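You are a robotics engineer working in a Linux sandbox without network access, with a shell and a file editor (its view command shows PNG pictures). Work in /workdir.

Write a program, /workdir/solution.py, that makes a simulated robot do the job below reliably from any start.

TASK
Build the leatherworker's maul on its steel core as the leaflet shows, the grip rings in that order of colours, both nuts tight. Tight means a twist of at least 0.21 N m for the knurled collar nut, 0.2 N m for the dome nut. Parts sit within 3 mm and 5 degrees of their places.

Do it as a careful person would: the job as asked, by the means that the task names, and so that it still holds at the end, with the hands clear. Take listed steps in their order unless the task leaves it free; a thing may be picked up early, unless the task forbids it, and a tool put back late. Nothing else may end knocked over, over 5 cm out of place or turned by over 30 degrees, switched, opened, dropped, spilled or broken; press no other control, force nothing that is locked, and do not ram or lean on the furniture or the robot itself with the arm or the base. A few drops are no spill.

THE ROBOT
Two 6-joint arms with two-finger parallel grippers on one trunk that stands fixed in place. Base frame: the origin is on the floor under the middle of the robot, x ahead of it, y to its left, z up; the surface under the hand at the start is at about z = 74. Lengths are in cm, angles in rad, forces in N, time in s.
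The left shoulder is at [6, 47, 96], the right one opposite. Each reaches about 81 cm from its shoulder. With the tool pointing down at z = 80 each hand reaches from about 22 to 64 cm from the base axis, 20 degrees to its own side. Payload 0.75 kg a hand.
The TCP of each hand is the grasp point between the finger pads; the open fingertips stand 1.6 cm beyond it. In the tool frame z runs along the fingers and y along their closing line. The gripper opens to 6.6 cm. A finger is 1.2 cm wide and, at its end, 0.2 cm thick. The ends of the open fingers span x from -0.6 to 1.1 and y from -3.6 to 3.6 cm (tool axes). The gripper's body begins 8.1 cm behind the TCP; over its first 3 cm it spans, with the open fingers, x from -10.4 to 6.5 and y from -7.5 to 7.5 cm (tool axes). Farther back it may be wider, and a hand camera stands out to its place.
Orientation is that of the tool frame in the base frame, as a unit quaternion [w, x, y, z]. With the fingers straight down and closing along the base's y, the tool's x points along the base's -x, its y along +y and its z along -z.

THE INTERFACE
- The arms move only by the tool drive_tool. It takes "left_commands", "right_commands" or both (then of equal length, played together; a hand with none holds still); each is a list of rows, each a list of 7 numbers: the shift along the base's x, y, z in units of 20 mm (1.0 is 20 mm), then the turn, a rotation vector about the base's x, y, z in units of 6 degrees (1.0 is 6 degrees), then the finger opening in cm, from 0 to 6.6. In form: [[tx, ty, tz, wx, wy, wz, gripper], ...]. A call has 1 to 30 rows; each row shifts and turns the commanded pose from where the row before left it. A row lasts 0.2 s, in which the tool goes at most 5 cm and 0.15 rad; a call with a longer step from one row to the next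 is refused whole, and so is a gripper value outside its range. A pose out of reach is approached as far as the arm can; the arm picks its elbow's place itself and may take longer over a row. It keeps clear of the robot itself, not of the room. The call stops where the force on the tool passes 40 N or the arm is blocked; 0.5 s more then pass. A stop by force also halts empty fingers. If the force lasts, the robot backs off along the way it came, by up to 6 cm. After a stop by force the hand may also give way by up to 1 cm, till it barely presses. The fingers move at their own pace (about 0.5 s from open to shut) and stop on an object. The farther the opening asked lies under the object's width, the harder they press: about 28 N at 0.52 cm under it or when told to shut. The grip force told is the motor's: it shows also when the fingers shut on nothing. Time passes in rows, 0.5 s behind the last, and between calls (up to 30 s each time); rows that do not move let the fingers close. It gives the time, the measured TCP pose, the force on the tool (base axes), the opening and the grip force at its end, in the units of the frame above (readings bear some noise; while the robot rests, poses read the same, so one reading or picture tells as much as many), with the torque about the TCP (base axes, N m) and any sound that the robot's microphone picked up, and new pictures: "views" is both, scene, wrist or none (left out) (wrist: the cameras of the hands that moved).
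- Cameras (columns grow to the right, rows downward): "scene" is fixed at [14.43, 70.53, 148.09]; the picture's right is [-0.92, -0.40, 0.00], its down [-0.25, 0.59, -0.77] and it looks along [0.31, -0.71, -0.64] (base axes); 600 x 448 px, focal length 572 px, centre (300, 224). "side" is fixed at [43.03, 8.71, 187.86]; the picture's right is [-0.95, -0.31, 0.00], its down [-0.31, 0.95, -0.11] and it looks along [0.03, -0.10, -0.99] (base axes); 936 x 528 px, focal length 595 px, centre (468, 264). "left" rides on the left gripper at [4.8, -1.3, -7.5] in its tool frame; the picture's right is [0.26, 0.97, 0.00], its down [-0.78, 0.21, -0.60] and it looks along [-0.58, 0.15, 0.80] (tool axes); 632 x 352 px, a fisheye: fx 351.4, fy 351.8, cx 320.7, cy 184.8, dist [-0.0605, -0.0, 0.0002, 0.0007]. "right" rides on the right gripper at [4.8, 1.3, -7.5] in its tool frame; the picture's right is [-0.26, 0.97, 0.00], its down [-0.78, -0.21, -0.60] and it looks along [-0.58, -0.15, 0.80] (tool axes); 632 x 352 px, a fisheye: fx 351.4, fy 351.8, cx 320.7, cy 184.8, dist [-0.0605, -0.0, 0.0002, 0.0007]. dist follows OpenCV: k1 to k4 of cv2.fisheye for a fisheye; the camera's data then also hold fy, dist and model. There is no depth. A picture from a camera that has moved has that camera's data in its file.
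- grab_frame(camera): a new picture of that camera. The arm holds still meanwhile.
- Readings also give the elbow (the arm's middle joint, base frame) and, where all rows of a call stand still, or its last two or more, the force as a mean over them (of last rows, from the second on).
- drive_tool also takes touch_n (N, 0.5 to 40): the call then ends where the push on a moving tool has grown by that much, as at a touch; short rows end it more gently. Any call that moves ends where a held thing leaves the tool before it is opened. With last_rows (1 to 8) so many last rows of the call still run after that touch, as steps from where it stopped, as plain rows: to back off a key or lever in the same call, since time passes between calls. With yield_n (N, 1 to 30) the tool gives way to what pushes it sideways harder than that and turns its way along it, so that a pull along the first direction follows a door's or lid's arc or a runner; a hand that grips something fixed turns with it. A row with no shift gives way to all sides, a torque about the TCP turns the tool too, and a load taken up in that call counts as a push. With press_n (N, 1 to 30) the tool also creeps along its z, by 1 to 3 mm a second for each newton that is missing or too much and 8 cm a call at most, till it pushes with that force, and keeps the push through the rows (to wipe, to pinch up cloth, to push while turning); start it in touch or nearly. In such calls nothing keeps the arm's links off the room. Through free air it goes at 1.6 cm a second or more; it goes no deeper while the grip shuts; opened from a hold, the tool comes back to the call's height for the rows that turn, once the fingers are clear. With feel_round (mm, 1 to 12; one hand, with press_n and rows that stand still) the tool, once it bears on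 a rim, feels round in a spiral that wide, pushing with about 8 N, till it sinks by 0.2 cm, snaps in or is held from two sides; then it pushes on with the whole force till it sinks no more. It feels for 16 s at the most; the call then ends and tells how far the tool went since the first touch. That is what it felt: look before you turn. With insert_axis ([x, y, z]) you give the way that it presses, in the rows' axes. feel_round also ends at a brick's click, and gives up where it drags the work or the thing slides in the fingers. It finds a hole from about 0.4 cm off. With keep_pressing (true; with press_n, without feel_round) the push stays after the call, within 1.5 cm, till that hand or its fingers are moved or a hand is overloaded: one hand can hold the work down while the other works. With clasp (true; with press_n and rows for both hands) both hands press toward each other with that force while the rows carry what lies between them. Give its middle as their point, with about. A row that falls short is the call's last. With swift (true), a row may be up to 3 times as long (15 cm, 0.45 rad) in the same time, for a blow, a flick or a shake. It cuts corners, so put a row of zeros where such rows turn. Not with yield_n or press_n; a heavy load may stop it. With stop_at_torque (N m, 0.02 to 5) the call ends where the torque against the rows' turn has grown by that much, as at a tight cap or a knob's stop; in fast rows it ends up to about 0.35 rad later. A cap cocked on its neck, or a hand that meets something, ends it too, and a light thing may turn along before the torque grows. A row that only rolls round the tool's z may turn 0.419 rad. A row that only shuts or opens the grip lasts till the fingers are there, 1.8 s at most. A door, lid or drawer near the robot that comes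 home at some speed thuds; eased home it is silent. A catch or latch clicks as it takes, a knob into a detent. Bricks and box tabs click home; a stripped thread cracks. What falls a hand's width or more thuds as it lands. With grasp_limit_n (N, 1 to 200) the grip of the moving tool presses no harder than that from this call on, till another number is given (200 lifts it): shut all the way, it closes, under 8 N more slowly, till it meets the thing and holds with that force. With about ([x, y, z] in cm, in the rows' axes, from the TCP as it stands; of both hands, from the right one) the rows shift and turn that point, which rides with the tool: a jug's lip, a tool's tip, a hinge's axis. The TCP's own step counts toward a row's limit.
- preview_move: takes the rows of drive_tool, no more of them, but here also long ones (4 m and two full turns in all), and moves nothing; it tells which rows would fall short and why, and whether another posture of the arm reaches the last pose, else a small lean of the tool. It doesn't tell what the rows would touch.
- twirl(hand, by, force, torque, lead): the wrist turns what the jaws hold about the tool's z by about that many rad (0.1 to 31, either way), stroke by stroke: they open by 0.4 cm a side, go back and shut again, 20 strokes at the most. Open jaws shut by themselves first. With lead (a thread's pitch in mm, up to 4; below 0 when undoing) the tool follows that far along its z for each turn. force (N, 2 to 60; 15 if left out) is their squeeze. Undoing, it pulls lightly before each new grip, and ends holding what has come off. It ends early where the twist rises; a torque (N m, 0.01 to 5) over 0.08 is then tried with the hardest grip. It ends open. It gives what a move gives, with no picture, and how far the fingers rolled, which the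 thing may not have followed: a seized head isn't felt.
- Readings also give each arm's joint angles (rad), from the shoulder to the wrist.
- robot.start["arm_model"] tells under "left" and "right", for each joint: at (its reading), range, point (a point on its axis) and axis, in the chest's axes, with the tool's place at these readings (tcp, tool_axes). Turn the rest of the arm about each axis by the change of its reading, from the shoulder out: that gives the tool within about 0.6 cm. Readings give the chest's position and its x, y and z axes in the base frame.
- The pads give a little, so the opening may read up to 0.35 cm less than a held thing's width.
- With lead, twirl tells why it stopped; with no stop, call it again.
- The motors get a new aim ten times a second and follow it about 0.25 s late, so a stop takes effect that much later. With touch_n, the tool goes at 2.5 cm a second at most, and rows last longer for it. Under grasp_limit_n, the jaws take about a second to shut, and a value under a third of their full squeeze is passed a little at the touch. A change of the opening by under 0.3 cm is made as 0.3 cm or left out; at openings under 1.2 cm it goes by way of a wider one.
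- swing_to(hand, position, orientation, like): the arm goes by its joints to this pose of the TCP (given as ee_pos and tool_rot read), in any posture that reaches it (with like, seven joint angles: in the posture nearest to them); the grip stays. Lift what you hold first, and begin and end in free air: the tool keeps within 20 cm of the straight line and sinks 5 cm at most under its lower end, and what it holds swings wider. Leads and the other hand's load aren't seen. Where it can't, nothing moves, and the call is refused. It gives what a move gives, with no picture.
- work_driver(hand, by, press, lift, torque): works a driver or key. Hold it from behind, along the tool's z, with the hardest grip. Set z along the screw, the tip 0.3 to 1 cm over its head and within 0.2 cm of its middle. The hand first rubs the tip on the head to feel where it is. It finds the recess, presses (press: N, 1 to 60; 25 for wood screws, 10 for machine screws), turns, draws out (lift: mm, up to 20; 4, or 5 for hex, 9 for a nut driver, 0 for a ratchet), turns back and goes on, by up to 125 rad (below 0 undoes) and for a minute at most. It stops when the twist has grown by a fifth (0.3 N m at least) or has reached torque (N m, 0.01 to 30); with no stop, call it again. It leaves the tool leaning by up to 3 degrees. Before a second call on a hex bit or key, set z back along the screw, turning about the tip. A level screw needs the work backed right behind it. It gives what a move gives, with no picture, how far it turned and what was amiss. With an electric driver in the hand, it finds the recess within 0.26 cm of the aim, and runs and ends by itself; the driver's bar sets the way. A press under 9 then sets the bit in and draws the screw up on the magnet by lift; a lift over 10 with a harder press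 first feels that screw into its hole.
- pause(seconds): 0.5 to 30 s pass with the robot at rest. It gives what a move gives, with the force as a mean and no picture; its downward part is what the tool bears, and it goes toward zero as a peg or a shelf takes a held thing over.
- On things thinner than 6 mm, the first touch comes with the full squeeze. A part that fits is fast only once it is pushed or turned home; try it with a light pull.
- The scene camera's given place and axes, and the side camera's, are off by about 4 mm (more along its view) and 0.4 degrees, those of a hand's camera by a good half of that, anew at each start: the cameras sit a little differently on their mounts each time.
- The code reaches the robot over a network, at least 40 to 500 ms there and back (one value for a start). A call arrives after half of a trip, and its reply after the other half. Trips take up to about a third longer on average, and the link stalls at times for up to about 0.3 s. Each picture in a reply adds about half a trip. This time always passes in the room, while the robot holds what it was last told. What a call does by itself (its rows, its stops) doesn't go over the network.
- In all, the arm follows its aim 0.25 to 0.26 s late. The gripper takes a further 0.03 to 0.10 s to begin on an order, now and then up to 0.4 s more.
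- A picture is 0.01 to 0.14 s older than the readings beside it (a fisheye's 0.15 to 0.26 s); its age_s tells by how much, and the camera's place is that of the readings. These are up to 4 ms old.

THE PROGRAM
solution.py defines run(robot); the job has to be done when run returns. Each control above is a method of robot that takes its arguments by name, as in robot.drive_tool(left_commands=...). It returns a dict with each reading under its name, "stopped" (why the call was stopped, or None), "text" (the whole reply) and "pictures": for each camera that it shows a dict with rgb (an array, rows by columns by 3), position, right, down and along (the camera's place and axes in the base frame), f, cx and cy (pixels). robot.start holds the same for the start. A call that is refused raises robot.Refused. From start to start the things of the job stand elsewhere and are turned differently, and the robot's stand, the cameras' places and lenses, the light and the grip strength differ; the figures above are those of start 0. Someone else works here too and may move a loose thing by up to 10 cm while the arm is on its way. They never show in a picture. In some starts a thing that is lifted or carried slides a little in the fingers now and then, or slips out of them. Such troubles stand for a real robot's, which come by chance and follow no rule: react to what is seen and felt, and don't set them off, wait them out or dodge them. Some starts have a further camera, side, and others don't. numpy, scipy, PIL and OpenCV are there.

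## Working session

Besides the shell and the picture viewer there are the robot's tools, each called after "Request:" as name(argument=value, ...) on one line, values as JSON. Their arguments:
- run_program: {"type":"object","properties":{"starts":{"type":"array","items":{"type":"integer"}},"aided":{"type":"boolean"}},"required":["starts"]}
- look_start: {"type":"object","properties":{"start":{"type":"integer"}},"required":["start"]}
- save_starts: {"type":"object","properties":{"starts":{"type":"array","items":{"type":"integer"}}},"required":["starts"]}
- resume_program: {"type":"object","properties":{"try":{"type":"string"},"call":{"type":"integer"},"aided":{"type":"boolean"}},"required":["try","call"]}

Start 0 reads:
clock: 0.0
left_ee_pos: [31.56, 16.07, 108.46]
left_tool_rot: [-0.005, 0.001, 1.0, 0.005]
left_force: [-0.7, 0.4, 0.5]
left_wrist_torque: [0.0, 0.0, 0.01]
left_width: 6.59
left_finger_force: 0.1
left_joint angles: [0.88, 0.159, 0.0, 1.286, 0.0, 1.71, 0.878]
left_elbow: [12.8, 38.8, 124.71]
right_ee_pos: [33.44, -11.56, 99.65]
right_tool_rot: [-0.004, -0.001, 1.0, -0.005]
right_force: [0.7, 0.3, 0.3]
right_wrist_torque: [0.03, 0.0, 0.01]
right_width: 6.59
right_finger_force: 0.1
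right_joint angles: [0.911, 0.325, 0.0, 1.344, 0.0, 1.487, 0.909]
right_elbow: [15.3, -34.99, 122.51]
chest position: [0.02, -0.0, 96.02]
chest axes: [[1.0, 0.0, 0.0], [0.0, 1.0, 0.0], [0.0, 0.0, 1.0]]
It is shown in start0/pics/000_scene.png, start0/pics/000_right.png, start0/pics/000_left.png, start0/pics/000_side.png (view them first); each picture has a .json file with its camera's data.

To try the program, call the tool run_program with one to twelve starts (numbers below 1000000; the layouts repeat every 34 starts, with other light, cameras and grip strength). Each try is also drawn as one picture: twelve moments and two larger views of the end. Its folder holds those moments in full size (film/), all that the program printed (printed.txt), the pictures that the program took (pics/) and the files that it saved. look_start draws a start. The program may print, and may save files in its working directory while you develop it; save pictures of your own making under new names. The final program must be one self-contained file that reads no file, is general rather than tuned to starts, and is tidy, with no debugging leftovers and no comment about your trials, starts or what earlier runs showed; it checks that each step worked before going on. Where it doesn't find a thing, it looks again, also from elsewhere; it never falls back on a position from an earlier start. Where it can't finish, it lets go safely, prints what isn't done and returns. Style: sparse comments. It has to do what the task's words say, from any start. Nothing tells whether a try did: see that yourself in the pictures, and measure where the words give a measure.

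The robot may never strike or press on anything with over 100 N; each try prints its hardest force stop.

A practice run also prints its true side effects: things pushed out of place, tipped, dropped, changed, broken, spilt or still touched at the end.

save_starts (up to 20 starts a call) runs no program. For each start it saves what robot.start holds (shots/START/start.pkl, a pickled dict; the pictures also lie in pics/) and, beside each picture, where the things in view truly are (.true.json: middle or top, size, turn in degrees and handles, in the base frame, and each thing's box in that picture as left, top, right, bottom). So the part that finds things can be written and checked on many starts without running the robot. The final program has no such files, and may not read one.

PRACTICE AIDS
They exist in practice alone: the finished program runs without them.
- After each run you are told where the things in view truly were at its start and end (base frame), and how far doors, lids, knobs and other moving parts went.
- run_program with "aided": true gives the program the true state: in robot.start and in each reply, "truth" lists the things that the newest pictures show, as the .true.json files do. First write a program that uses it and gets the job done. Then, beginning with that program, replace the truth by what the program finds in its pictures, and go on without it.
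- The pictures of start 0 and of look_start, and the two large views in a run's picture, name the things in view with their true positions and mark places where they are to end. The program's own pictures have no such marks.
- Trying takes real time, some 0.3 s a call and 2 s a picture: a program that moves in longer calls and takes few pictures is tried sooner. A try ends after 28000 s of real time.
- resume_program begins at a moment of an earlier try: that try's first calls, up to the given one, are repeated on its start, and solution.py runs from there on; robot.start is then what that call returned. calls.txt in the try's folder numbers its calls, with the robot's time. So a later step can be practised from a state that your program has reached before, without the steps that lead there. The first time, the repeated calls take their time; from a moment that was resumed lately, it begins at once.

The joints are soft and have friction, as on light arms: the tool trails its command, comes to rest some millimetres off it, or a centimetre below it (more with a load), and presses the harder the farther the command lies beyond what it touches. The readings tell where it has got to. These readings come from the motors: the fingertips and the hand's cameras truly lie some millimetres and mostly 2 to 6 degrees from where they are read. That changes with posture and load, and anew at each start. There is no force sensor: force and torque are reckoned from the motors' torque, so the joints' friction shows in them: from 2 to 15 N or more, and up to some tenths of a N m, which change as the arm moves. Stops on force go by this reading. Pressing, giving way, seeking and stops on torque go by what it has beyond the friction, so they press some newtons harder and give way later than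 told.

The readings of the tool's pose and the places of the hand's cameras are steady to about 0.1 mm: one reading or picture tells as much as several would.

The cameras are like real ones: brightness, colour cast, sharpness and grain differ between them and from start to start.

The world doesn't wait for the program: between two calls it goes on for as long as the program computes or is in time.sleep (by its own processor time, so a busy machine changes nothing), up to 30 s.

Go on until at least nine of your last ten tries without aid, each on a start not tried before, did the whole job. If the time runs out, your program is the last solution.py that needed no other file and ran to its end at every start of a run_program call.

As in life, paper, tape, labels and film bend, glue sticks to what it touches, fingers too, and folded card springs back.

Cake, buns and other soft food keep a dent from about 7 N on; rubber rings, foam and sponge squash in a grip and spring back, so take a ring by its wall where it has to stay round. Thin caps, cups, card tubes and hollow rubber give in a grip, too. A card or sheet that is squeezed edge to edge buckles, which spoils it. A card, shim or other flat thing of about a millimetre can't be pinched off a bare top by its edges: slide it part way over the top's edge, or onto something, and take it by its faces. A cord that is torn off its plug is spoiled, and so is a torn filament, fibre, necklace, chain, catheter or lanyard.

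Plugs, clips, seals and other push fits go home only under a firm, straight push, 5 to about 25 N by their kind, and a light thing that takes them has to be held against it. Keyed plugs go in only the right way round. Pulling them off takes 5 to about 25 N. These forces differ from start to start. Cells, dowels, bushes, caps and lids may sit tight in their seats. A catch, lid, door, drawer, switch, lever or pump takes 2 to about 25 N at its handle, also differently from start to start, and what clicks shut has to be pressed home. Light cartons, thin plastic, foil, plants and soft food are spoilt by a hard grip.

```bash
cd /workdir; ls -laR . | head -50; cat start0/pics/*.json; nproc; free -g; python3 -c "import cv2,scipy,numpy;print(cv2.__version__,scipy.__version__,numpy.__version__)"
```

```text
.:
total 16
drwxr-xr-x  4 agent agent 4096 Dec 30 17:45 .
drwxr-xr-x 22 root  root  4096 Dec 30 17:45 ..
drwxr-xr-x  2 agent agent 4096 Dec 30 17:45 pics
drwxr-xr-x  3 agent agent 4096 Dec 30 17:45 start0

./pics:
total 8
drwxr-xr-x 2 agent agent 4096 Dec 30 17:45 .
drwxr-xr-x 4 agent agent 4096 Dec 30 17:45 ..

./start0:
total 12
drwxr-xr-x 3 agent agent 4096 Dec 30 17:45 .
drwxr-xr-x 4 agent agent 4096 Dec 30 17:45 ..
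drwxr-xr-x 2 agent agent 4096 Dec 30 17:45 pics

./start0/pics:
total 1728
drwxr-xr-x 2 agent agent   4096 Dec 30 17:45 .
drwxr-xr-x 3 agent agent   4096 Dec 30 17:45 ..
-rw-r--r-- 1 agent agent    269 Jan  1  1970 000_left.json
-rw-r--r-- 1 agent agent 281792 Jan  1  1970 000_left.png
-rw-r--r-- 1 agent agent    271 Jan  1  1970 000_right.json
-rw-r--r-- 1 agent agent 302926 Jan  1  1970 000_right.png
-rw-r--r-- 1 agent agent    197 Jan  1  1970 000_scene.json
-rw-r--r-- 1 agent agent 390667 Jan  1  1970 000_scene.png
-rw-r--r-- 1 agent agent    192 Jan  1  1970 000_side.json
-rw-r--r-- 1 agent agent 765172 Jan  1  1970 000_side.png
{"position": [26.86, 14.66, 116.1], "right": [-0.2547, 0.9669, 0.0118], "down": [0.7814, 0.1985, 0.5916], "along": [0.5697, 0.1599, -0.8061], "f": 351.4, "cx": 320.7, "cy": 184.8, "fy": 351.8, "dist": [-0.0605, -0.0, 0.0002, 0.0007], "model": "fisheye", "age_s": 0.199}{"position": [28.68, -10.22, 107.14], "right": [0.2544, 0.967, -0.0123], "down": [0.7811, -0.198, 0.5923], "along": [0.5703, -0.1603, -0.8057], "f": 351.4, "cx": 320.7, "cy": 184.8, "fy": 351.8, "dist": [-0.0605, -0.0, 0.0002, 0.0007], "model": "fisheye", "age_s": 0.233}{"position": [14.43, 70.53, 148.09], "right": [-0.9176, -0.3976, 0.0], "down": [-0.2542, 0.5867, -0.7689], "along": [0.3057, -0.7055, -0.6394], "f": 572.0, "cx": 300.0, "cy": 224.0, "age_s": 0.033}{"position": [43.03, 8.71, 187.86], "right": [-0.9507, -0.31, 0.0], "down": [-0.3082, 0.9451, -0.1084], "along": [0.0336, -0.103, -0.9941], "f": 594.7, "cx": 468.0, "cy": 264.0, "age_s": 0.04}2
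               total        used        free      shared  buff/cache   available
Mem:               3           0           3           0           0           3
Swap:              0           0           0
4.12.0 1.16.1 2.3.5
```

View /workdir/start0/pics/000_scene.png

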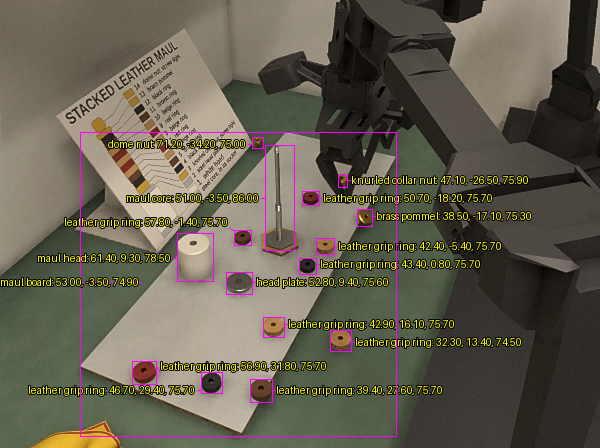

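View /workdir/start0/pics/000_side.png

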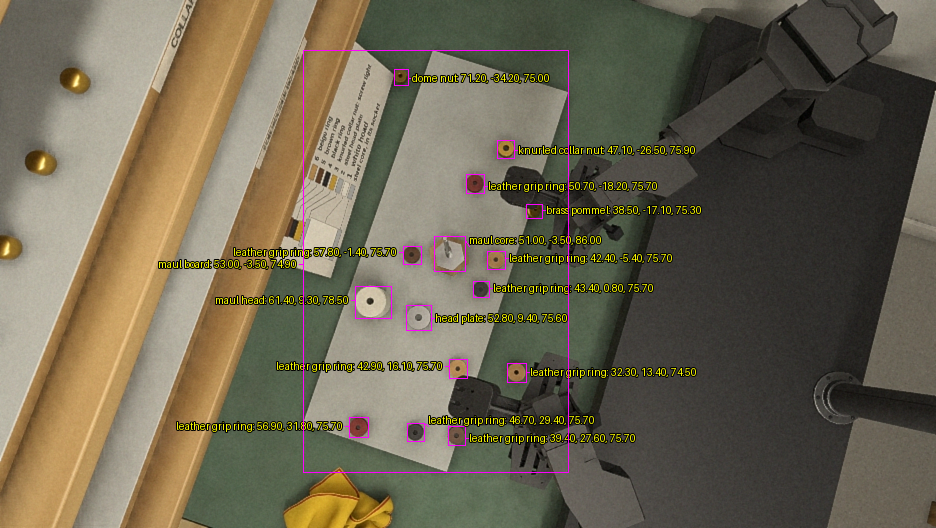

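View /workdir/start0/pics/000_left.png

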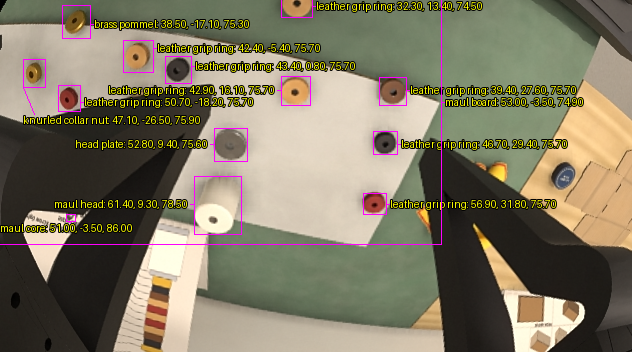

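View /workdir/start0/pics/000_right.png

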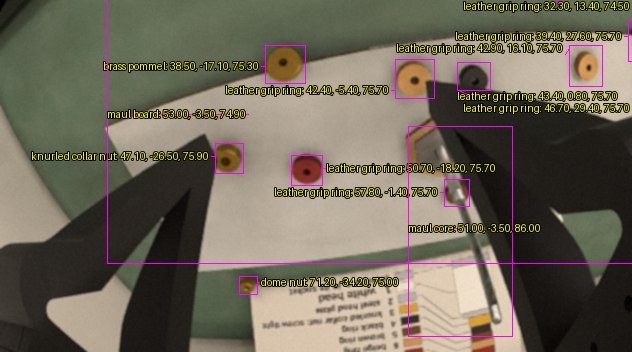

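Request:
save_starts(starts=[0,1,2,3,4,5,6,7,8,9,10,11,12,13,14,15,16,17,18,19])

```text
shots/0: start.pkl, pics/000_scene.true.json, pics/000_right.true.json, pics/000_left.true.json, pics/000_side.true.json
shots/1: start.pkl, pics/000_scene.true.json, pics/000_right.true.json, pics/000_left.true.json, pics/000_side.true.json
shots/2: start.pkl, pics/000_scene.true.json, pics/000_right.true.json, pics/000_left.true.json, pics/000_side.true.json
shots/3: start.pkl, pics/000_scene.true.json, pics/000_right.true.json, pics/000_left.true.json, pics/000_side.true.json
shots/4: start.pkl, pics/000_scene.true.json, pics/000_right.true.json, pics/000_left.true.json, pics/000_side.true.json
shots/5: start.pkl, pics/000_scene.true.json, pics/000_right.true.json, pics/000_left.true.json, pics/000_side.true.json
shots/6: start.pkl, pics/000_scene.true.json, pics/000_right.true.json, pics/000_left.true.json, pics/000_side.true.json
shots/7: start.pkl, pics/000_scene.true.json, pics/000_right.true.json, pics/000_left.true.json, pics/000_side.true.json
shots/8: start.pkl, pics/000_scene.true.json, pics/000_right.true.json, pics/000_left.true.json, pics/000_side.true.json
shots/9: start.pkl, pics/000_scene.true.json, pics/000_right.true.json, pics/000_left.true.json, pics/000_side.true.json
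shots/10: start.pkl, pics/000_scene.true.json, pics/000_right.true.json, pics/000_left.true.json, pics/000_side.true.json
shots/11: start.pkl, pics/000_scene.true.json, pics/000_right.true.json, pics/000_left.true.json, pics/000_side.true.json
shots/12: start.pkl, pics/000_scene.true.json, pics/000_right.true.json, pics/000_left.true.json, pics/000_side.true.json
shots/13: start.pkl, pics/000_scene.true.json, pics/000_right.true.json, pics/000_left.true.json, pics/000_side.true.json
shots/14: start.pkl, pics/000_scene.true.json, pics/000_right.true.json, pics/000_left.true.json, pics/000_side.true.json
shots/15: start.pkl, pics/000_scene.true.json, pics/000_right.true.json, pics/000_left.true.json, pics/000_side.true.json
shots/16: start.pkl, pics/000_scene.true.json, pics/000_right.true.json, pics/000_left.true.json, pics/000_side.true.json
shots/17: start.pkl, pics/000_scene.true.json, pics/000_right.true.json, pics/000_left.true.json, pics/000_side.true.json
shots/18: start.pkl, pics/000_scene.true.json, pics/000_right.true.json, pics/000_left.true.json, pics/000_side.true.json
shots/19: start.pkl, pics/000_scene.true.json, pics/000_right.true.json, pics/000_left.true.json, pics/000_side.true.json
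```

Request:
save_starts(starts=[20,21,22,23,24,25,26,27,28,29,30,31,32,33])

```text
shots/20: start.pkl, pics/000_scene.true.json, pics/000_right.true.json, pics/000_left.true.json, pics/000_side.true.json
shots/21: start.pkl, pics/000_scene.true.json, pics/000_right.true.json, pics/000_left.true.json, pics/000_side.true.json
shots/22: start.pkl, pics/000_scene.true.json, pics/000_right.true.json, pics/000_left.true.json, pics/000_side.true.json
shots/23: start.pkl, pics/000_scene.true.json, pics/000_right.true.json, pics/000_left.true.json, pics/000_side.true.json
shots/24: start.pkl, pics/000_scene.true.json, pics/000_right.true.json, pics/000_left.true.json, pics/000_side.true.json
shots/25: start.pkl, pics/000_scene.true.json, pics/000_right.true.json, pics/000_left.true.json, pics/000_side.true.json
shots/26: start.pkl, pics/000_scene.true.json, pics/000_right.true.json, pics/000_left.true.json, pics/000_side.true.json
shots/27: start.pkl, pics/000_scene.true.json, pics/000_right.true.json, pics/000_left.true.json, pics/000_side.true.json
shots/28: start.pkl, pics/000_scene.true.json, pics/000_right.true.json, pics/000_left.true.json, pics/000_side.true.json
shots/29: start.pkl, pics/000_scene.true.json, pics/000_right.true.json, pics/000_left.true.json, pics/000_side.true.json
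shots/30: start.pkl, pics/000_scene.true.json, pics/000_right.true.json, pics/000_left.true.json, pics/000_side.true.json
shots/31: start.pkl, pics/000_scene.true.json, pics/000_right.true.json, pics/000_left.true.json, pics/000_side.true.json
shots/32: start.pkl, pics/000_scene.true.json, pics/000_right.true.json, pics/000_left.true.json, pics/000_side.true.json
shots/33: start.pkl, pics/000_scene.true.json, pics/000_right.true.json, pics/000_left.true.json, pics/000_side.true.json
```

```bash
cd /workdir; ls -R shots/0; cat shots/0/pics/000_scene.true.json; python3 -c "
import pickle
d=pickle.load(open('shots/0/start.pkl','rb'))
for k,v in d.items():
    if k=='pictures':
        for c,p in v.items(): print(c,{a:(b if a!='rgb' else b.shape) for a,b in p.items()})
    else: print(k,':',v)
"
```

```text
shots/0:
pics
start.pkl

shots/0/pics:
000_left.json
000_left.png
000_left.true.json
000_right.json
000_right.png
000_right.true.json
000_scene.json
000_scene.png
000_scene.true.json
000_side.json
000_side.png
000_side.true.json
{"time_s": 0.0, "things": [{"name": "maul head", "centre": [61.4, 9.3, 78.5], "size": [5.6, 5.6, 6.6], "yaw": -111.0, "tilt": 0, "foot_top_z": [75.2, 81.8], "box": [177, 233, 213, 281]}, {"name": "head plate", "centre": [52.8, 9.4, 75.6], "size": [4.6, 4.6, 0.8], "yaw": 115.0, "tilt": 0, "foot_top_z": [75.2, 76.0], "box": [226, 272, 252, 294]}, {"name": "leather grip ring", "centre": [43.4, 0.8, 75.7], "size": [3.0, 3.0, 1.1], "yaw": 146.0, "tilt": 0, "foot_top_z": [75.2, 76.3], "box": [299, 258, 316, 274]}, {"name": "leather grip ring", "centre": [39.4, 27.6, 75.7], "size": [3.2, 3.2, 1.1], "yaw": -46.0, "tilt": 0, "foot_top_z": [75.2, 76.3], "box": [250, 379, 272, 402]}, {"name": "leather grip ring", "centre": [42.4, -5.4, 75.7], "size": [3.4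, 3.4, 1.1], "yaw": -6.0, "tilt": 0, "foot_top_z": [75.2, 76.3], "box": [316, 238, 334, 254]}, {"name": "leather grip ring", "centre": [56.9, 31.8, 75.7], "size": [3.4, 3.4, 1.1], "yaw": 120.0, "tilt": 0, "foot_top_z": [75.2, 76.3], "box": [132, 361, 156, 384]}, {"name": "leather grip ring", "centre": [42.9, 16.1, 75.7], "size": [3.4, 3.4, 1.1], "yaw": -43.0, "tilt": 0, "foot_top_z": [75.2, 76.3], "box": [263, 317, 284, 337]}, {"name": "leather grip ring", "centre": [50.7, -18.2, 75.7], "size": [3.4, 3.4, 1.1], "yaw": 13.0, "tilt": 0, "foot_top_z": [75.2, 76.3], "box": [302, 191, 319, 205]}, {"name": "leather grip ring", "centre": [32.3, 13.4, 74.5], "size": [3.4, 3.4, 1.1], "yaw": 107.0, "tilt": 0, "foot_top_z": [74.0, 75.1], "box": [330, 330, 351, 351]}, {"name": "leather grip ring", "centre": [57.8, -1.4, 75.7], "size": [3.2, 3.2, 1.1], "yaw": 136.0, "tilt": 0, "foot_top_z": [75.2, 76.3], "box": [234, 230, 251, 245]}, {"name": "leather grip ring", "centre": [46.7, 29.4, 75.7], "size": [3.0, 3.0, 1.1], "yaw": -125.0, "tilt": 0, "foot_top_z": [75.2, 76.3], "box": [201, 372, 222, 393]}, {"name": "brass pommel", "centre": [38.5, -17.1, 75.3], "size": [3.6, 3.6, 0.9], "yaw": -30.0, "tilt": 39, "foot_top_z": [73.5, 77.2], "box": [357, 209, 372, 226]}, {"name": "knurled collar nut", "centre": [47.1, -26.5, 75.9], "size": [3.2, 3.2, 1.4], "yaw": 38.0, "tilt": 0, "foot_top_z": [75.2, 76.6], "box": [338, 174, 347, 187]}, {"name": "dome nut", "centre": [71.2, -34.2, 75.0], "size": [2.6, 2.6, 2.1], "yaw": -18.0, "tilt": 180, "foot_top_z": [74.0, 76.1], "box": [252, 137, 263, 148]}, {"name": "maul core", "centre": [51.0, -3.5, 86.0], "size": [5.2, 6.0, 21.6], "yaw": -90.0, "tilt": 0, "foot_top_z": [75.2, 96.8], "box": [265, 145, 294, 250]}, {"name": "maul board", "centre": [53.0,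 -3.5, 74.9], "size": [76.0, 28.0, 1.9], "yaw": -90.0, "tilt": 0, "foot_top_z": [74.0, 75.9], "box": [80, 132, 396, 436]}]}stopped : None
text : clock: 0.0
left_ee_pos: [31.56, 16.07, 108.46]
left_tool_rot: [-0.005, 0.001, 1.0, 0.005]
left_force: [-0.7, 0.4, 0.5]
left_wrist_torque: [0.0, 0.0, 0.01]
left_width: 6.59
left_finger_force: 0.1
left_joint angles: [0.88, 0.159, 0.0, 1.286, 0.0, 1.71, 0.878]
left_elbow: [12.8, 38.8, 124.71]
right_ee_pos: [33.44, -11.56, 99.65]
right_tool_rot: [-0.004, -0.001, 1.0, -0.005]
right_force: [0.7, 0.3, 0.3]
right_wrist_torque: [0.03, 0.0, 0.01]
right_width: 6.59
right_finger_force: 0.1
right_joint angles: [0.911, 0.325, 0.0, 1.344, 0.0, 1.487, 0.909]
right_elbow: [15.3, -34.99, 122.51]
chest position: [0.02, -0.0, 96.02]
chest axes: [[1.0, 0.0, 0.0], [0.0, 1.0, 0.0], [0.0, 0.0, 1.0]]
clock : 0.0
left_ee_pos : [31.56, 16.07, 108.46]
left_tool_rot : [-0.005, 0.001, 1.0, 0.005]
left_force : [-0.7, 0.4, 0.5]
left_wrist_torque : [0.0, 0.0, 0.01]
left_width : 6.59
left_finger_force : 0.1
left_joint angles : [0.88, 0.159, 0.0, 1.286, 0.0, 1.71, 0.878]
left_elbow : [12.8, 38.8, 124.71]
right_ee_pos : [33.44, -11.56, 99.65]
right_tool_rot : [-0.004, -0.001, 1.0, -0.005]
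right_force : [0.7, 0.3, 0.3]
right_wrist_torque : [0.03, 0.0, 0.01]
right_width : 6.59
right_finger_force : 0.1
right_joint angles : [0.911, 0.325, 0.0, 1.344, 0.0, 1.487, 0.909]
right_elbow : [15.3, -34.99, 122.51]
chest position : [0.02, -0.0, 96.02]
chest axes : [[1.0, 0.0, 0.0], [0.0, 1.0, 0.0], [0.0, 0.0, 1.0]]
scene {'position': array([ 14.43,  70.53, 148.09]), 'right': array([-0.9176, -0.3976,  0.    ]), 'down': array([-0.2542,  0.5867, -0.7689]), 'along': array([ 0.3057, -0.7055, -0.6394]), 'f': 572.0, 'cx': 300.0, 'cy': 224.0, 'age_s': 0.033, 'rgb': (448, 600, 3)}
right {'position': array([ 28.68, -10.22, 107.14]), 'right': array([ 0.2544,  0.967 , -0.0123]), 'down': array([ 0.7811, -0.198 ,  0.5923]), 'along': array([ 0.5703, -0.1603, -0.8057]), 'f': 351.4, 'cx': 320.7, 'cy': 184.8, 'fy': 351.8, 'dist': array([-0.0605, -0.    ,  0.0002,  0.0007]), 'model': 'fisheye', 'age_s': 0.233, 'rgb': (352, 632, 3)}
left {'position': array([ 26.86,  14.66, 116.1 ]), 'right': array([-0.2547,  0.9669,  0.0118]), 'down': array([0.7814, 0.1985, 0.5916]), 'along': array([ 0.5697,  0.1599, -0.8061]), 'f': 351.4, 'cx': 320.7, 'cy': 184.8, 'fy': 351.8, 'dist': array([-0.0605, -0.    ,  0.0002,  0.0007]), 'model': 'fisheye', 'age_s': 0.199, 'rgb': (352, 632, 3)}
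side {'position': array([ 43.03,   8.71, 187.86]), 'right': array([-0.9507, -0.31  ,  0.    ]), 'down': array([-0.3082,  0.9451, -0.1084]), 'along': array([ 0.0336, -0.103 , -0.9941]), 'f': 594.7, 'cx': 468.0, 'cy': 264.0, 'age_s': 0.04, 'rgb': (528, 936, 3)}
arm_model : {'left': {'at': [0.87982, 0.159, 0.00017, 1.28596, 0.0007, 1.71007, 0.8779], 'range': [[-3.05433, 3.05433], [-1.81514, 1.22173], [0.0, 0.0], [0.03491, 3.10669], [-3.05433, 3.05433], [-1.8326, 2.19911], [-3.05433, 3.05433]], 'point': [[6.0, 47.0, -4.81], [6.0, 47.0, 0.0], [6.0, 47.0, 0.0], [12.77, 38.81, 28.68], [25.42, 23.52, 31.19], [31.74, 15.87, 32.44], [31.64, 15.98, 21.97]], 'axis': [[0.0, 0.0, -1.0], [0.7707, 0.6373, 0.0], [0.0, 0.0, 0.0], [0.7707, 0.6373, 0.0], [-0.6322, 0.7646, -0.1255], [0.7707, 0.6372, -0.0008], [0.0092, -0.0099, 0.9999]], 'slides': [False, False, False, False, False, False, False], 'tcp': [31.56, 16.07, 12.47], 'tool_axes': [[-1.0, 0.0012, 0.0084], [0.0013, 1.0, 0.0099], [-0.0084, 0.0099, -0.9999]]}, 'right': {'at': [0.91176, 0.32481, 0.0, 1.34303, 0.00052, 1.4872, 0.90967], 'range': [[-3.05433, 3.05433], [-1.81514, 1.22173], [0.0, 0.0], [0.03491, 3.10669], [-3.05433, 3.05433], [-1.8326, 2.19911], [-3.05433, 3.05433]], 'point': [[6.0, -47.0, -4.8], [6.0, -47.0, 0.0], [6.0, -47.0, 0.0], [15.32, -34.97, 26.53], [27.51, -19.23, 24.59], [33.6, -11.36, 23.62], [33.51, -11.47, 13.15]], 'axis': [[0.0, 0.0, 1.0], [-0.7906, 0.6123, 0.0], [0.0, 0.0, 0.0], [-0.7906, 0.6123, 0.0], [0.6095, 0.7869, -0.0969], [-0.7906, 0.6124, 0.0005], [-0.0087, -0.0103, -0.9999]], 'slides': [False, False, False, False, False, False, False], 'tcp': [33.44, -11.57, 3.65], 'tool_axes': [[-1.0, -0.0012, 0.0079], [-0.0013, 0.9999, -0.0103], [-0.0079, -0.0103, -0.9999]]}}
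```

```bash
cd /workdir; mkdir -p tmp; cat > tmp/sheet.py <<'E'
import pickle,cv2,numpy as np,sys
def load(s): return pickle.load(open(f'/workdir/shots/{s}/start.pkl','rb'))
for k in range(0,34,6):
    ims=[]
    for s in range(k,min(k+6,34)):
        im=load(s)['pictures']['scene']['rgb'].copy()
        cv2.putText(im,str(s),(5,20),0,0.7,(255,255,0),2)
        ims.append(im)
    while len(ims)<6: ims.append(ims[0]*0)
    cv2.imwrite(f'/workdir/tmp/scene{k}.png',np.vstack([np.hstack(ims[:3]),np.hstack(ims[3:])])[:,:,::-1])
for s in range(34):
    d=load(s); print(s,list(d['pictures']),d['left_ee_pos'],d['right_ee_pos'],d['pictures']['scene']['position'],d['pictures']['scene']['f'],d['pictures'].get('side',{}).get('position'), d['chest position'])
E
python3 tmp/sheet.py
```

```text
0 ['scene', 'right', 'left', 'side'] [31.56, 16.07, 108.46] [33.44, -11.56, 99.65] [ 14.43  70.53 148.09] 572.0 [ 43.03   8.71 187.86] [0.02, -0.0, 96.02]
1 ['scene', 'right', 'left', 'side'] [33.69, 11.01, 103.02] [32.91, -13.06, 99.76] [ 47.58 110.73 209.15] 615.4 [-35.33  80.24 209.15] [-0.01, -0.01, 96.0]
2 ['scene', 'right', 'left', 'side'] [37.61, 18.31, 101.96] [26.68, -11.43, 109.19] [ 80.69  67.52 147.73] 515.1 [ 27.31 -27.97 184.33] [-0.01, -0.01, 96.0]
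3 ['scene', 'right', 'left', 'side'] [33.61, 11.11, 102.6] [31.46, -16.3, 108.6] [ 73.24  56.61 145.84] 557.5 [ 12.81 -52.86 211.66] [0.01, -0.01, 96.0]
4 ['scene', 'right', 'left', 'side'] [34.04, 9.76, 99.67] [36.33, -20.79, 102.92] [ -4.47  61.01 199.59] 615.4 [ 43.2    8.42 190.05] [0.01, -0.01, 96.02]
5 ['scene', 'right', 'left', 'side'] [31.57, 16.21, 109.57] [27.92, -7.66, 107.55] [ 28.67  48.02 167.36] 429.9 [ 24.88 -29.53 176.64] [-0.0, 0.0, 96.01]
6 ['scene', 'right', 'left', 'side'] [37.23, 19.18, 102.45] [27.64, -8.74, 105.83] [ 53.8   75.66 137.39] 485.8 [ 30.64 -20.04 179.48] [0.0, -0.01, 96.01]
7 ['scene', 'right', 'left', 'side'] [28.24, 6.66, 105.55] [29.6, -19.49, 110.83] [ 57.36  84.68 180.97] 615.4 [ 19.76 -33.7  182.48] [-0.01, 0.0, 95.99]
8 ['scene', 'right', 'left', 'side'] [33.91, 10.24, 99.58] [31.01, -17.2, 108.15] [ 75.17  80.42 177.94] 615.4 [ 28.79 -43.18 181.22] [-0.02, -0.01, 96.01]
9 ['scene', 'right', 'left', 'side'] [33.67, 11.16, 104.0] [31.23, -16.77, 106.73] [-13.49  57.22 187.52] 615.4 [ 11.02 -36.33 216.39] [-0.01, -0.01, 96.0]
10 ['scene', 'right', 'left', 'side'] [26.41, 12.05, 109.46] [36.72, -20.07, 102.11] [ 29.55  67.87 139.99] 535.7 [ 24.93  20.3  177.11] [-0.0, 0.01, 96.01]
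11 ['scene', 'right', 'left', 'side'] [26.56, 11.71, 109.04] [26.94, -10.87, 107.79] [ 37.18  69.56 139.32] 523.8 [ 17.78 -16.3  182.65] [0.01, -0.0, 95.99]
12 ['scene', 'right', 'left', 'side'] [34.53, 7.83, 99.66] [32.23, -14.58, 102.62] [ 56.58  46.31 164.46] 552.2 [ 28.87 -13.72 185.44] [-0.01, 0.02, 95.99]
13 ['scene', 'right', 'left', 'side'] [33.14, 12.46, 104.68] [33.78, -10.55, 99.66] [ 32.6   67.66 152.21] 492.6 [ 28.12 -25.43 180.47] [0.01, 0.0, 96.01]
14 ['scene', 'right', 'left', 'side'] [32.95, 13.03, 103.24] [30.44, -18.13, 110.36] [ 54.46 -60.64 166.98] 458.2 [ 12.86  -4.48 177.51] [-0.01, -0.02, 95.99]
15 ['scene', 'right', 'left', 'side'] [33.19, 12.51, 105.68] [31.74, -15.77, 105.69] [ 71.11  90.53 177.92] 615.4 [ 23.72  -4.91 185.43] [0.0, -0.01, 96.0]
16 ['scene', 'right', 'left', 'side'] [43.68, 27.15, 101.7] [33.32, -11.99, 103.11] [ 79.12  61.99 151.21] 534.3 [ 19.22 -19.94 179.1 ] [0.0, -0.01, 96.0]
17 ['scene', 'right', 'left', 'side'] [26.87, 10.92, 108.29] [32.72, -13.46, 99.71] [ 53.05  55.35 170.96] 450.8 [ 23.35 -27.03 182.54] [0.01, -0.0, 95.99]
18 ['scene', 'right', 'left', 'side'] [35.28, 2.76, 99.52] [34.58, -30.64, 107.32] [ -5.85  37.06 195.88] 615.4 [ 40.7  -57.31 177.83] [-0.01, -0.0, 96.0]
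19 ['scene', 'right', 'left', 'side'] [32.14, 15.0, 104.06] [27.43, -9.47, 106.42] [  9.1   72.22 141.2 ] 563.6 [ 19.89  -8.12 184.94] [-0.0, -0.0, 95.98]
20 ['scene', 'right', 'left', 'side'] [27.6, 8.87, 107.12] [35.85, -21.59, 105.85] [ 11.88  56.69 144.38] 526.3 [ 47.25  19.71 215.02] [-0.0, 0.01, 96.01]
21 ['scene', 'right', 'left', 'side'] [33.92, 10.22, 99.59] [31.87, -15.45, 106.93] [ 22.77  65.   139.25] 529.9 [ 27.87 -19.01 182.18] [0.02, -0.0, 95.99]
22 ['scene', 'right', 'left', 'side'] [31.21, 16.83, 108.39] [32.35, -14.34, 102.9] [ 48.85  73.36 151.41] 534.3 [-31.84  86.28 218.34] [-0.01, 0.01, 96.01]
23 ['scene', 'right', 'left', 'side'] [31.85, 15.48, 103.69] [34.36, -8.36, 99.57] [ 16.26  69.42 148.51] 555.7 [ 35.74  -3.83 187.62] [0.0, 0.01, 96.0]
24 ['scene', 'right', 'left', 'side'] [27.1, 10.48, 107.2] [27.29, -9.82, 107.59] [ 34.53  64.59 159.79] 520.3 [ 22.57 -29.39 181.15] [0.0, -0.0, 96.0]
25 ['scene', 'right', 'left', 'side'] [32.48, 14.08, 99.78] [32.71, -13.54, 99.73] [ 53.71  63.75 159.11] 524.2 [ 24.07 -10.86 185.32] [-0.01, 0.02, 96.0]
26 ['scene', 'right', 'left', 'side'] [31.32, 72.91, 98.45] [32.78, -13.3, 99.76] [-12.38  94.72 202.71] 577.3 [ 13.73  10.64 201.82] [-0.0, 0.01, 96.01]
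27 ['scene', 'right', 'left', 'side'] [32.81, 13.48, 105.83] [33.05, -12.71, 99.66] [ 62.38  71.53 150.11] 554.4 [ 26.71  13.7  185.7 ] [0.0, -0.02, 96.0]
28 ['scene', 'right', 'left', 'side'] [33.25, 12.28, 99.69] [34.96, -23.05, 108.96] [ 66.45  60.05 153.31] 504.9 [  5.49 -40.19 216.94] [0.0, 0.0, 96.0]
29 ['scene', 'right', 'left', 'side'] [26.78, 11.21, 106.71] [26.59, -11.63, 107.19] [ 24.08 -51.38 170.38] 484.4 [ 24.65   6.9  186.08] [-0.0, 0.02, 96.0]
30 ['scene', 'right', 'left', 'side'] [27.44, 9.32, 106.51] [38.03, -17.36, 99.69] [ 62.4   67.37 140.65] 542.6 [ 27.95 -26.43 183.35] [-0.0, 0.0, 96.0]
31 ['scene', 'right', 'left', 'side'] [34.13, 9.54, 99.64] [32.54, -13.98, 104.65] [ 13.83  68.59 144.88] 554.9 [ 34.55   9.84 187.9 ] [-0.01, 0.01, 95.98]
32 ['scene', 'right', 'left', 'side'] [34.87, 23.19, 108.89] [34.1, -9.42, 99.64] [  0.99 102.1  161.41] 615.4 [ 37.94 -35.81 216.99] [-0.01, 0.0, 96.02]
33 ['scene', 'right', 'left', 'side'] [34.65, 7.36, 99.56] [32.36, -26.49, 108.46] [ 64.74 102.51 160.07] 615.4 [ 18.02  19.58 182.22] [0.01, 0.0, 96.0]
```

View /workdir/tmp/scene0.png

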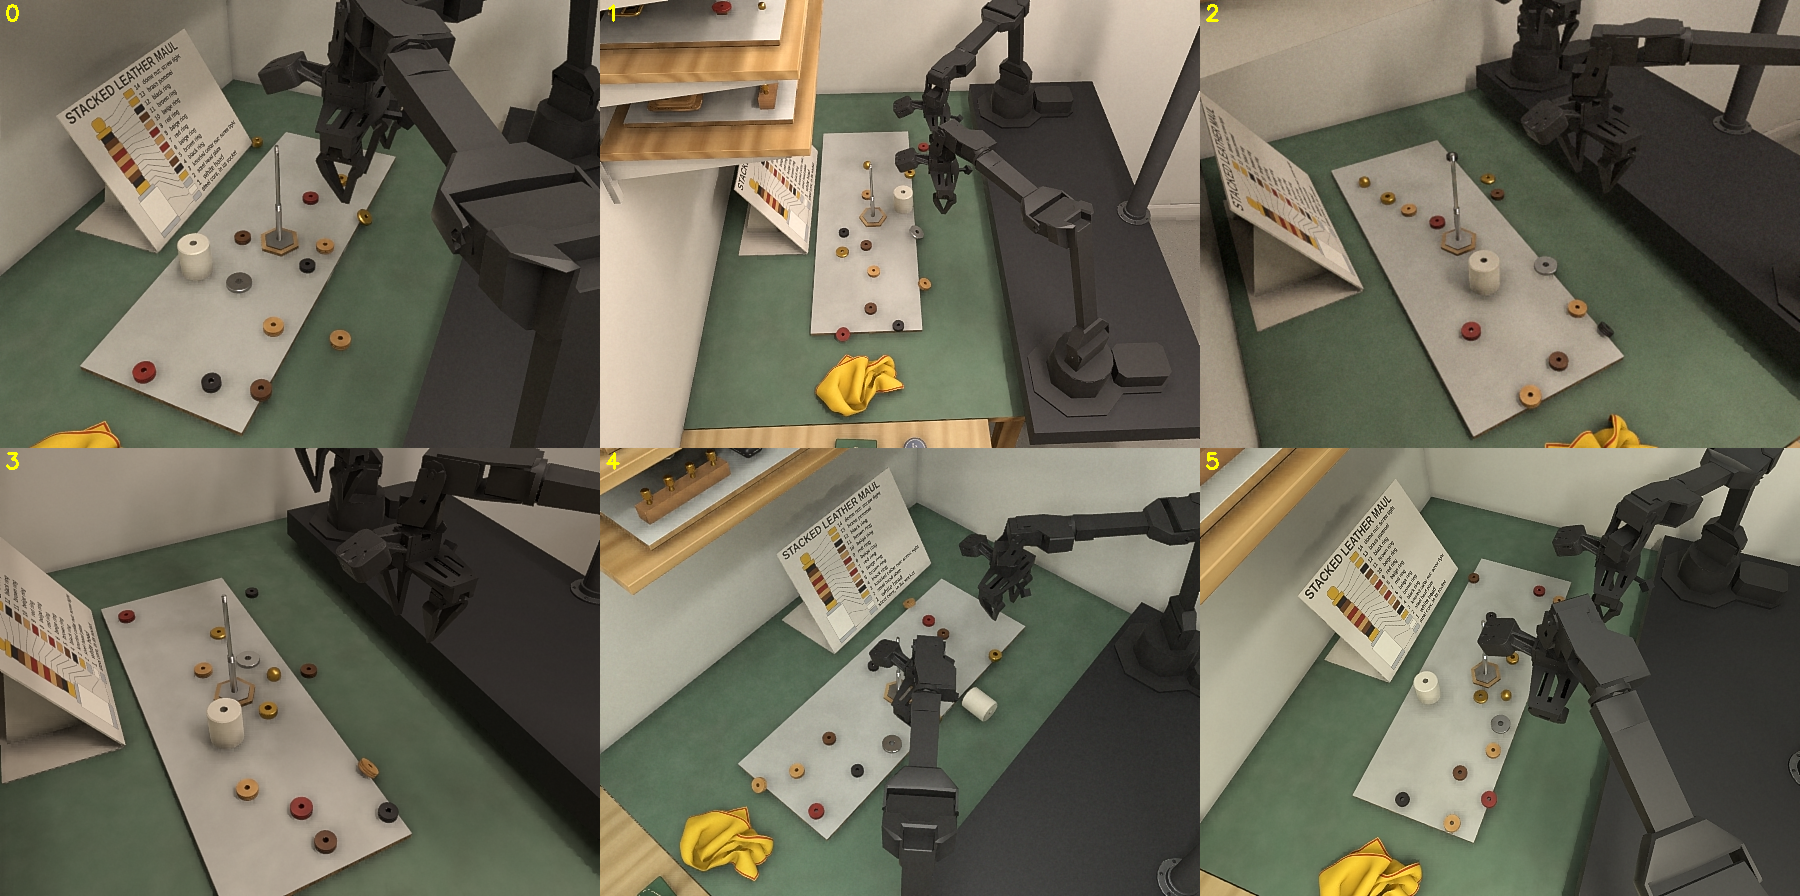

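View /workdir/tmp/scene6.png

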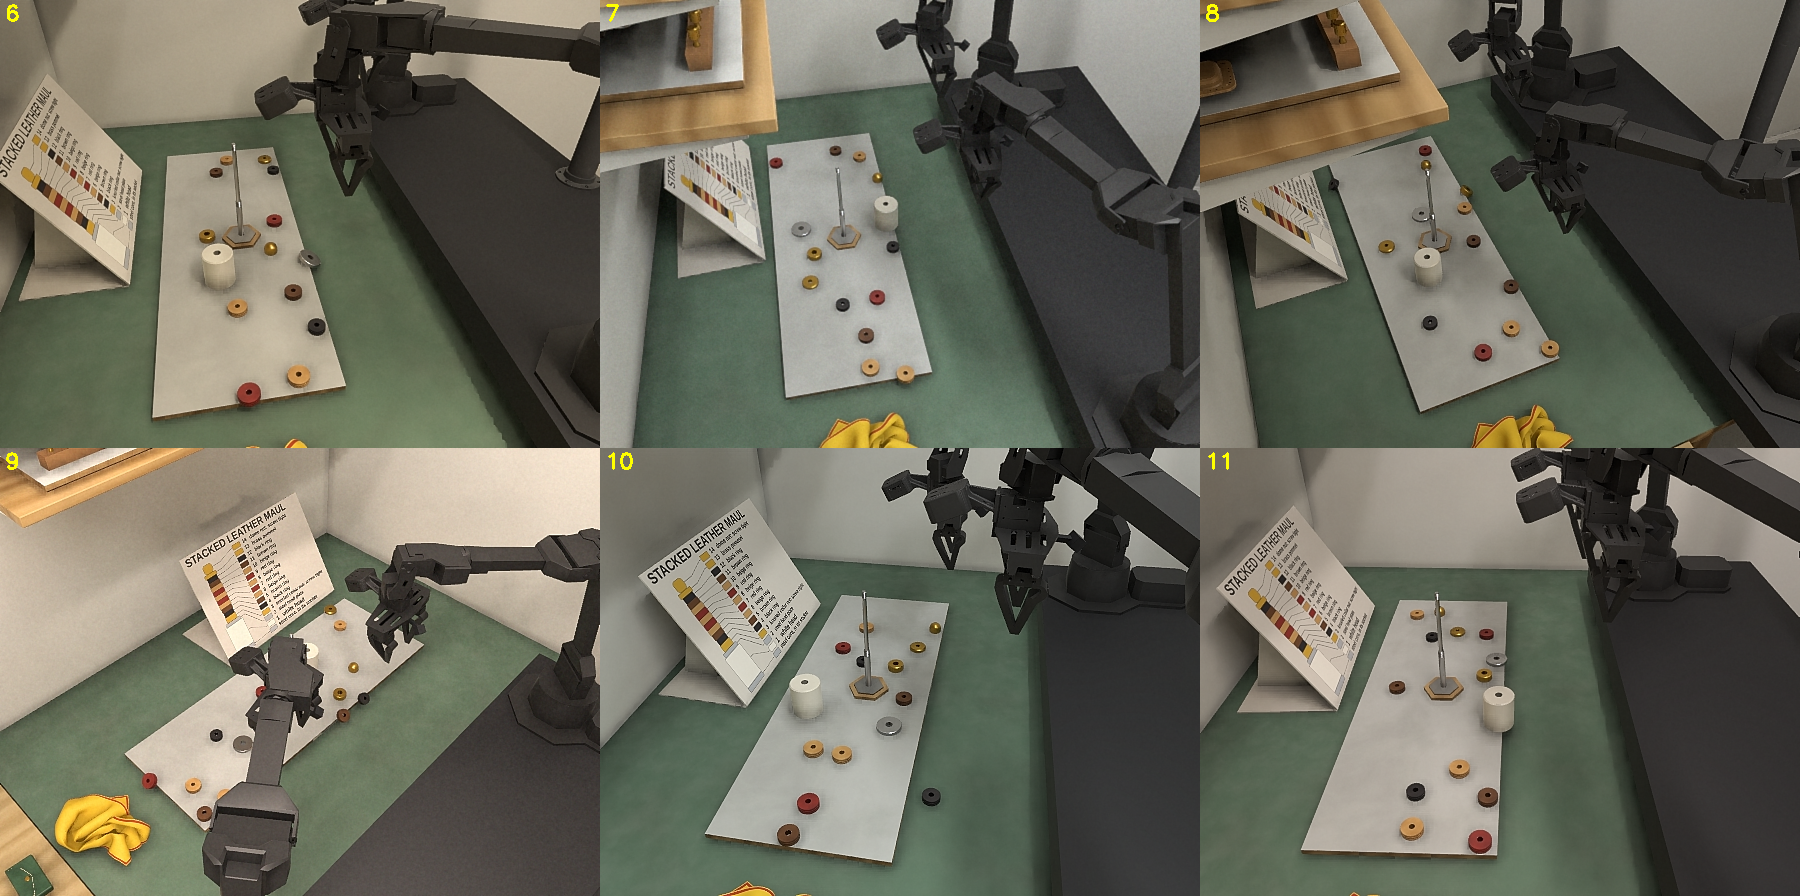

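```bash
cd /workdir; cat > tmp/tab.py <<'E'
import json,glob
def things(s):
    out={}
    for f in glob.glob(f'/workdir/shots/{s}/pics/*.true.json'):
        for t in json.load(open(f))['things']:
            out[(t['name'],tuple(t['centre']))]=t
    return list(out.values())
if __name__=='__main__':
  for s in range(34):
    T=things(s)
    core=[t for t in T if t['name']=='maul core'][0]; b=[t for t in T if t['name']=='maul board'][0]
    print(s,len(T),'core',core['centre'],core['yaw'],core['foot_top_z'],'board',b['centre'],b['yaw'],b['size'], 'rings',sorted(t['size'][0] for t in T if 'ring' in t['name']))
    for t in T:
        if t['name'] in('maul core','maul board'): continue
        if t['tilt']>2 or t['foot_top_z'][0]<75 : print('     ',t['name'],t['centre'],'tilt',t['tilt'],t['foot_top_z'])
E
python3 tmp/tab.py
```

```text
0 16 core [51.0, -3.5, 86.0] -90.0 [75.2, 96.8] board [53.0, -3.5, 74.9] -90.0 [76.0, 28.0, 1.9] rings [3.0, 3.0, 3.2, 3.2, 3.4, 3.4, 3.4, 3.4, 3.4]
      leather grip ring [32.3, 13.4, 74.5] tilt 0 [74.0, 75.1]
      brass pommel [38.5, -17.1, 75.3] tilt 39 [73.5, 77.2]
      dome nut [71.2, -34.2, 75.0] tilt 180 [74.0, 76.1]
1 16 core [51.0, -8.5, 86.0] -90.0 [75.2, 96.8] board [53.0, -8.5, 74.9] -90.0 [76.0, 28.0, 1.9] rings [3.0, 3.0, 3.2, 3.2, 3.4, 3.4, 3.4, 3.4, 3.4]
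      head plate [38.7, -2.2, 75.5] tilt 31 [73.5, 77.5]
      leather grip ring [58.8, 30.1, 75.4] tilt 36 [73.8, 77.1]
      leather grip ring [34.4, -39.1, 74.5] tilt 0 [74.0, 75.1]
      leather grip ring [37.6, 15.6, 75.2] tilt 24 [73.8, 76.6]
2 16 core [51.0, -3.5, 86.0] -90.0 [75.2, 96.8] board [53.0, -3.5, 74.9] -90.0 [76.0, 28.0, 1.9] rings [3.0, 3.0, 3.2, 3.2, 3.4, 3.4, 3.4, 3.4, 3.4]
      leather grip ring [36.0, -14.2, 74.5] tilt 0 [74.0, 75.1]
      leather grip ring [38.4, 28.8, 75.4] tilt 46 [73.8, 77.1]
      brass pommel [35.0, -20.7, 74.4] tilt 0 [74.0, 74.9]
3 16 core [51.0, -13.5, 86.0] -90.0 [75.2, 96.8] board [53.0, -13.5, 74.9] -90.0 [76.0, 28.0, 1.9] rings [3.0, 3.0, 3.2, 3.2, 3.4, 3.4, 3.4, 3.4, 3.4]
      leather grip ring [34.9, -43.3, 74.5] tilt 0 [74.0, 75.1]
      leather grip ring [38.6, 11.9, 75.5] tilt 43 [73.7, 77.4]
      leather grip ring [35.7, -13.8, 74.5] tilt 0 [74.0, 75.1]
4 16 core [51.0, -3.5, 86.0] -90.0 [75.2, 96.8] board [53.0, -3.5, 74.9] -90.0 [76.0, 28.0, 1.9] rings [3.0, 3.0, 3.2, 3.2, 3.4, 3.4, 3.4, 3.4, 3.4]
      maul head [33.5, -12.6, 76.8] tilt 90 [72.8, 80.7]
      leather grip ring [67.9, -28.3, 75.3] tilt 30 [73.7, 76.9]
      leather grip ring [59.1, 35.0, 75.5] tilt 39 [73.9, 77.1]
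5 16 core [51.0, -3.5, 86.0] -90.0 [75.2, 96.8] board [53.0, -3.5, 74.9] -90.0 [76.0, 28.0, 1.9] rings [3.0, 3.0, 3.2, 3.2, 3.4, 3.4, 3.4, 3.4, 3.4]
6 16 core [51.0, -3.5, 86.0] -90.0 [75.2, 96.8] board [53.0, -3.5, 74.9] -90.0 [76.0, 28.0, 1.9] rings [3.0, 3.0, 3.2, 3.2, 3.4, 3.4, 3.4, 3.4, 3.4]
      head plate [38.6, 5.7, 75.4] tilt 29 [73.5, 77.4]
7 16 core [51.0, -13.5, 86.0] -90.0 [75.2, 96.8] board [53.0, -13.5, 74.9] -90.0 [76.0, 28.0, 1.9] rings [3.0, 3.0, 3.2, 3.2, 3.4, 3.4, 3.4, 3.4, 3.4]
8 16 core [51.0, -13.5, 86.0] -90.0 [75.2, 96.8] board [53.0, -13.5, 74.9] -90.0 [76.0, 28.0, 1.9] rings [3.0, 3.0, 3.2, 3.2, 3.4, 3.4, 3.4, 3.4, 3.4]
      leather grip ring [67.6, -42.1, 75.4] tilt 44 [73.7, 77.1]
      knurled collar nut [38.3, -26.5, 75.5] tilt 42 [73.7, 77.3]
9 16 core [56.0, -13.5, 86.0] -90.0 [75.2, 96.8] board [58.0, -13.5, 74.9] -90.0 [76.0, 28.0, 1.9] rings [3.0, 3.0, 3.2, 3.2, 3.4, 3.4, 3.4, 3.4, 3.4]
      leather grip ring [43.4, -25.4, 75.4] tilt 42 [73.9, 76.8]
      leather grip ring [61.7, 25.0, 75.5] tilt 39 [73.6, 77.3]
      leather grip ring [43.4, -17.9, 75.4] tilt 40 [73.9, 76.9]
10 16 core [51.0, -13.5, 86.0] -90.0 [75.2, 96.8] board [53.0, -13.5, 74.9] -90.0 [76.0, 28.0, 1.9] rings [3.0, 3.0, 3.2, 3.2, 3.4, 3.4, 3.4, 3.4, 3.4]
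      leather grip ring [35.2, 11.3, 74.5] tilt 0 [74.0, 75.1]
11 16 core [51.0, -13.5, 86.0] -90.0 [75.2, 96.8] board [53.0, -13.5, 74.9] -90.0 [76.0, 28.0, 1.9] rings [3.0, 3.0, 3.2, 3.2, 3.4, 3.4, 3.4, 3.4, 3.4]
12 16 core [51.0, -13.5, 86.0] -90.0 [75.2, 96.8] board [53.0, -13.5, 74.9] -90.0 [76.0, 28.0, 1.9] rings [3.0, 3.0, 3.2, 3.2, 3.4, 3.4, 3.4, 3.4, 3.4]
      leather grip ring [35.2, -33.9, 74.5] tilt 0 [74.0, 75.1]
      leather grip ring [38.5, -18.2, 75.5] tilt 40 [73.8, 77.2]
13 16 core [51.0, -3.5, 86.0] -90.0 [75.2, 96.8] board [53.0, -3.5, 74.9] -90.0 [76.0, 28.0, 1.9] rings [3.0, 3.0, 3.2, 3.2, 3.4, 3.4, 3.4, 3.4, 3.4]
      leather grip ring [37.9, -4.5, 75.2] tilt 27 [73.7, 76.8]
14 16 core [51.0, -13.5, 86.0] -90.0 [75.2, 96.8] board [53.0, -13.5, 74.9] -90.0 [76.0, 28.0, 1.9] rings [3.0, 3.0, 3.2, 3.2, 3.4, 3.4, 3.4, 3.4, 3.4]
      leather grip ring [37.5, -14.0, 74.5] tilt 0 [74.0, 75.1]
      leather grip ring [38.2, -24.5, 75.3] tilt 32 [73.6, 77.1]
15 16 core [51.0, -3.5, 86.0] -90.0 [75.2, 96.8] board [53.0, -3.5, 74.9] -90.0 [76.0, 28.0, 1.9] rings [3.0, 3.0, 3.2, 3.2, 3.4, 3.4, 3.4, 3.4, 3.4]
      leather grip ring [38.5, -6.5, 75.5] tilt 40 [73.5, 77.5]
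      leather grip ring [38.2, 21.4, 75.3] tilt 36 [73.9, 76.7]Traceback (most recent call last):
  File "/workdir/tmp/tab.py", line 11, in <module>
    core=[t for t in T if t['name']=='maul core'][0]; b=[t for t in T if t['name']=='maul board'][0]
                                                        ~~~~~~~~~~~~~~~~~~~~~~~~~~~~~~~~~~~~~~~~~^^^
IndexError: list index out of range
```

```bash
cd /workdir; python3 -c "
import pickle,cv2,numpy as np
def load(s): return pickle.load(open(f'/workdir/shots/{s}/start.pkl','rb'))
a=load(0)['pictures']['scene']['rgb'][20:260,40:280]
b=load(10)['pictures']['scene']['rgb'][40:280,20:260]
cv2.imwrite('tmp/a.png',np.hstack([cv2.resize(x,None,fx=3.5,fy=3.5,interpolation=cv2.INTER_CUBIC) for x in (a,b)])[:,:,::-1])
"
```

```text
(no output)
```

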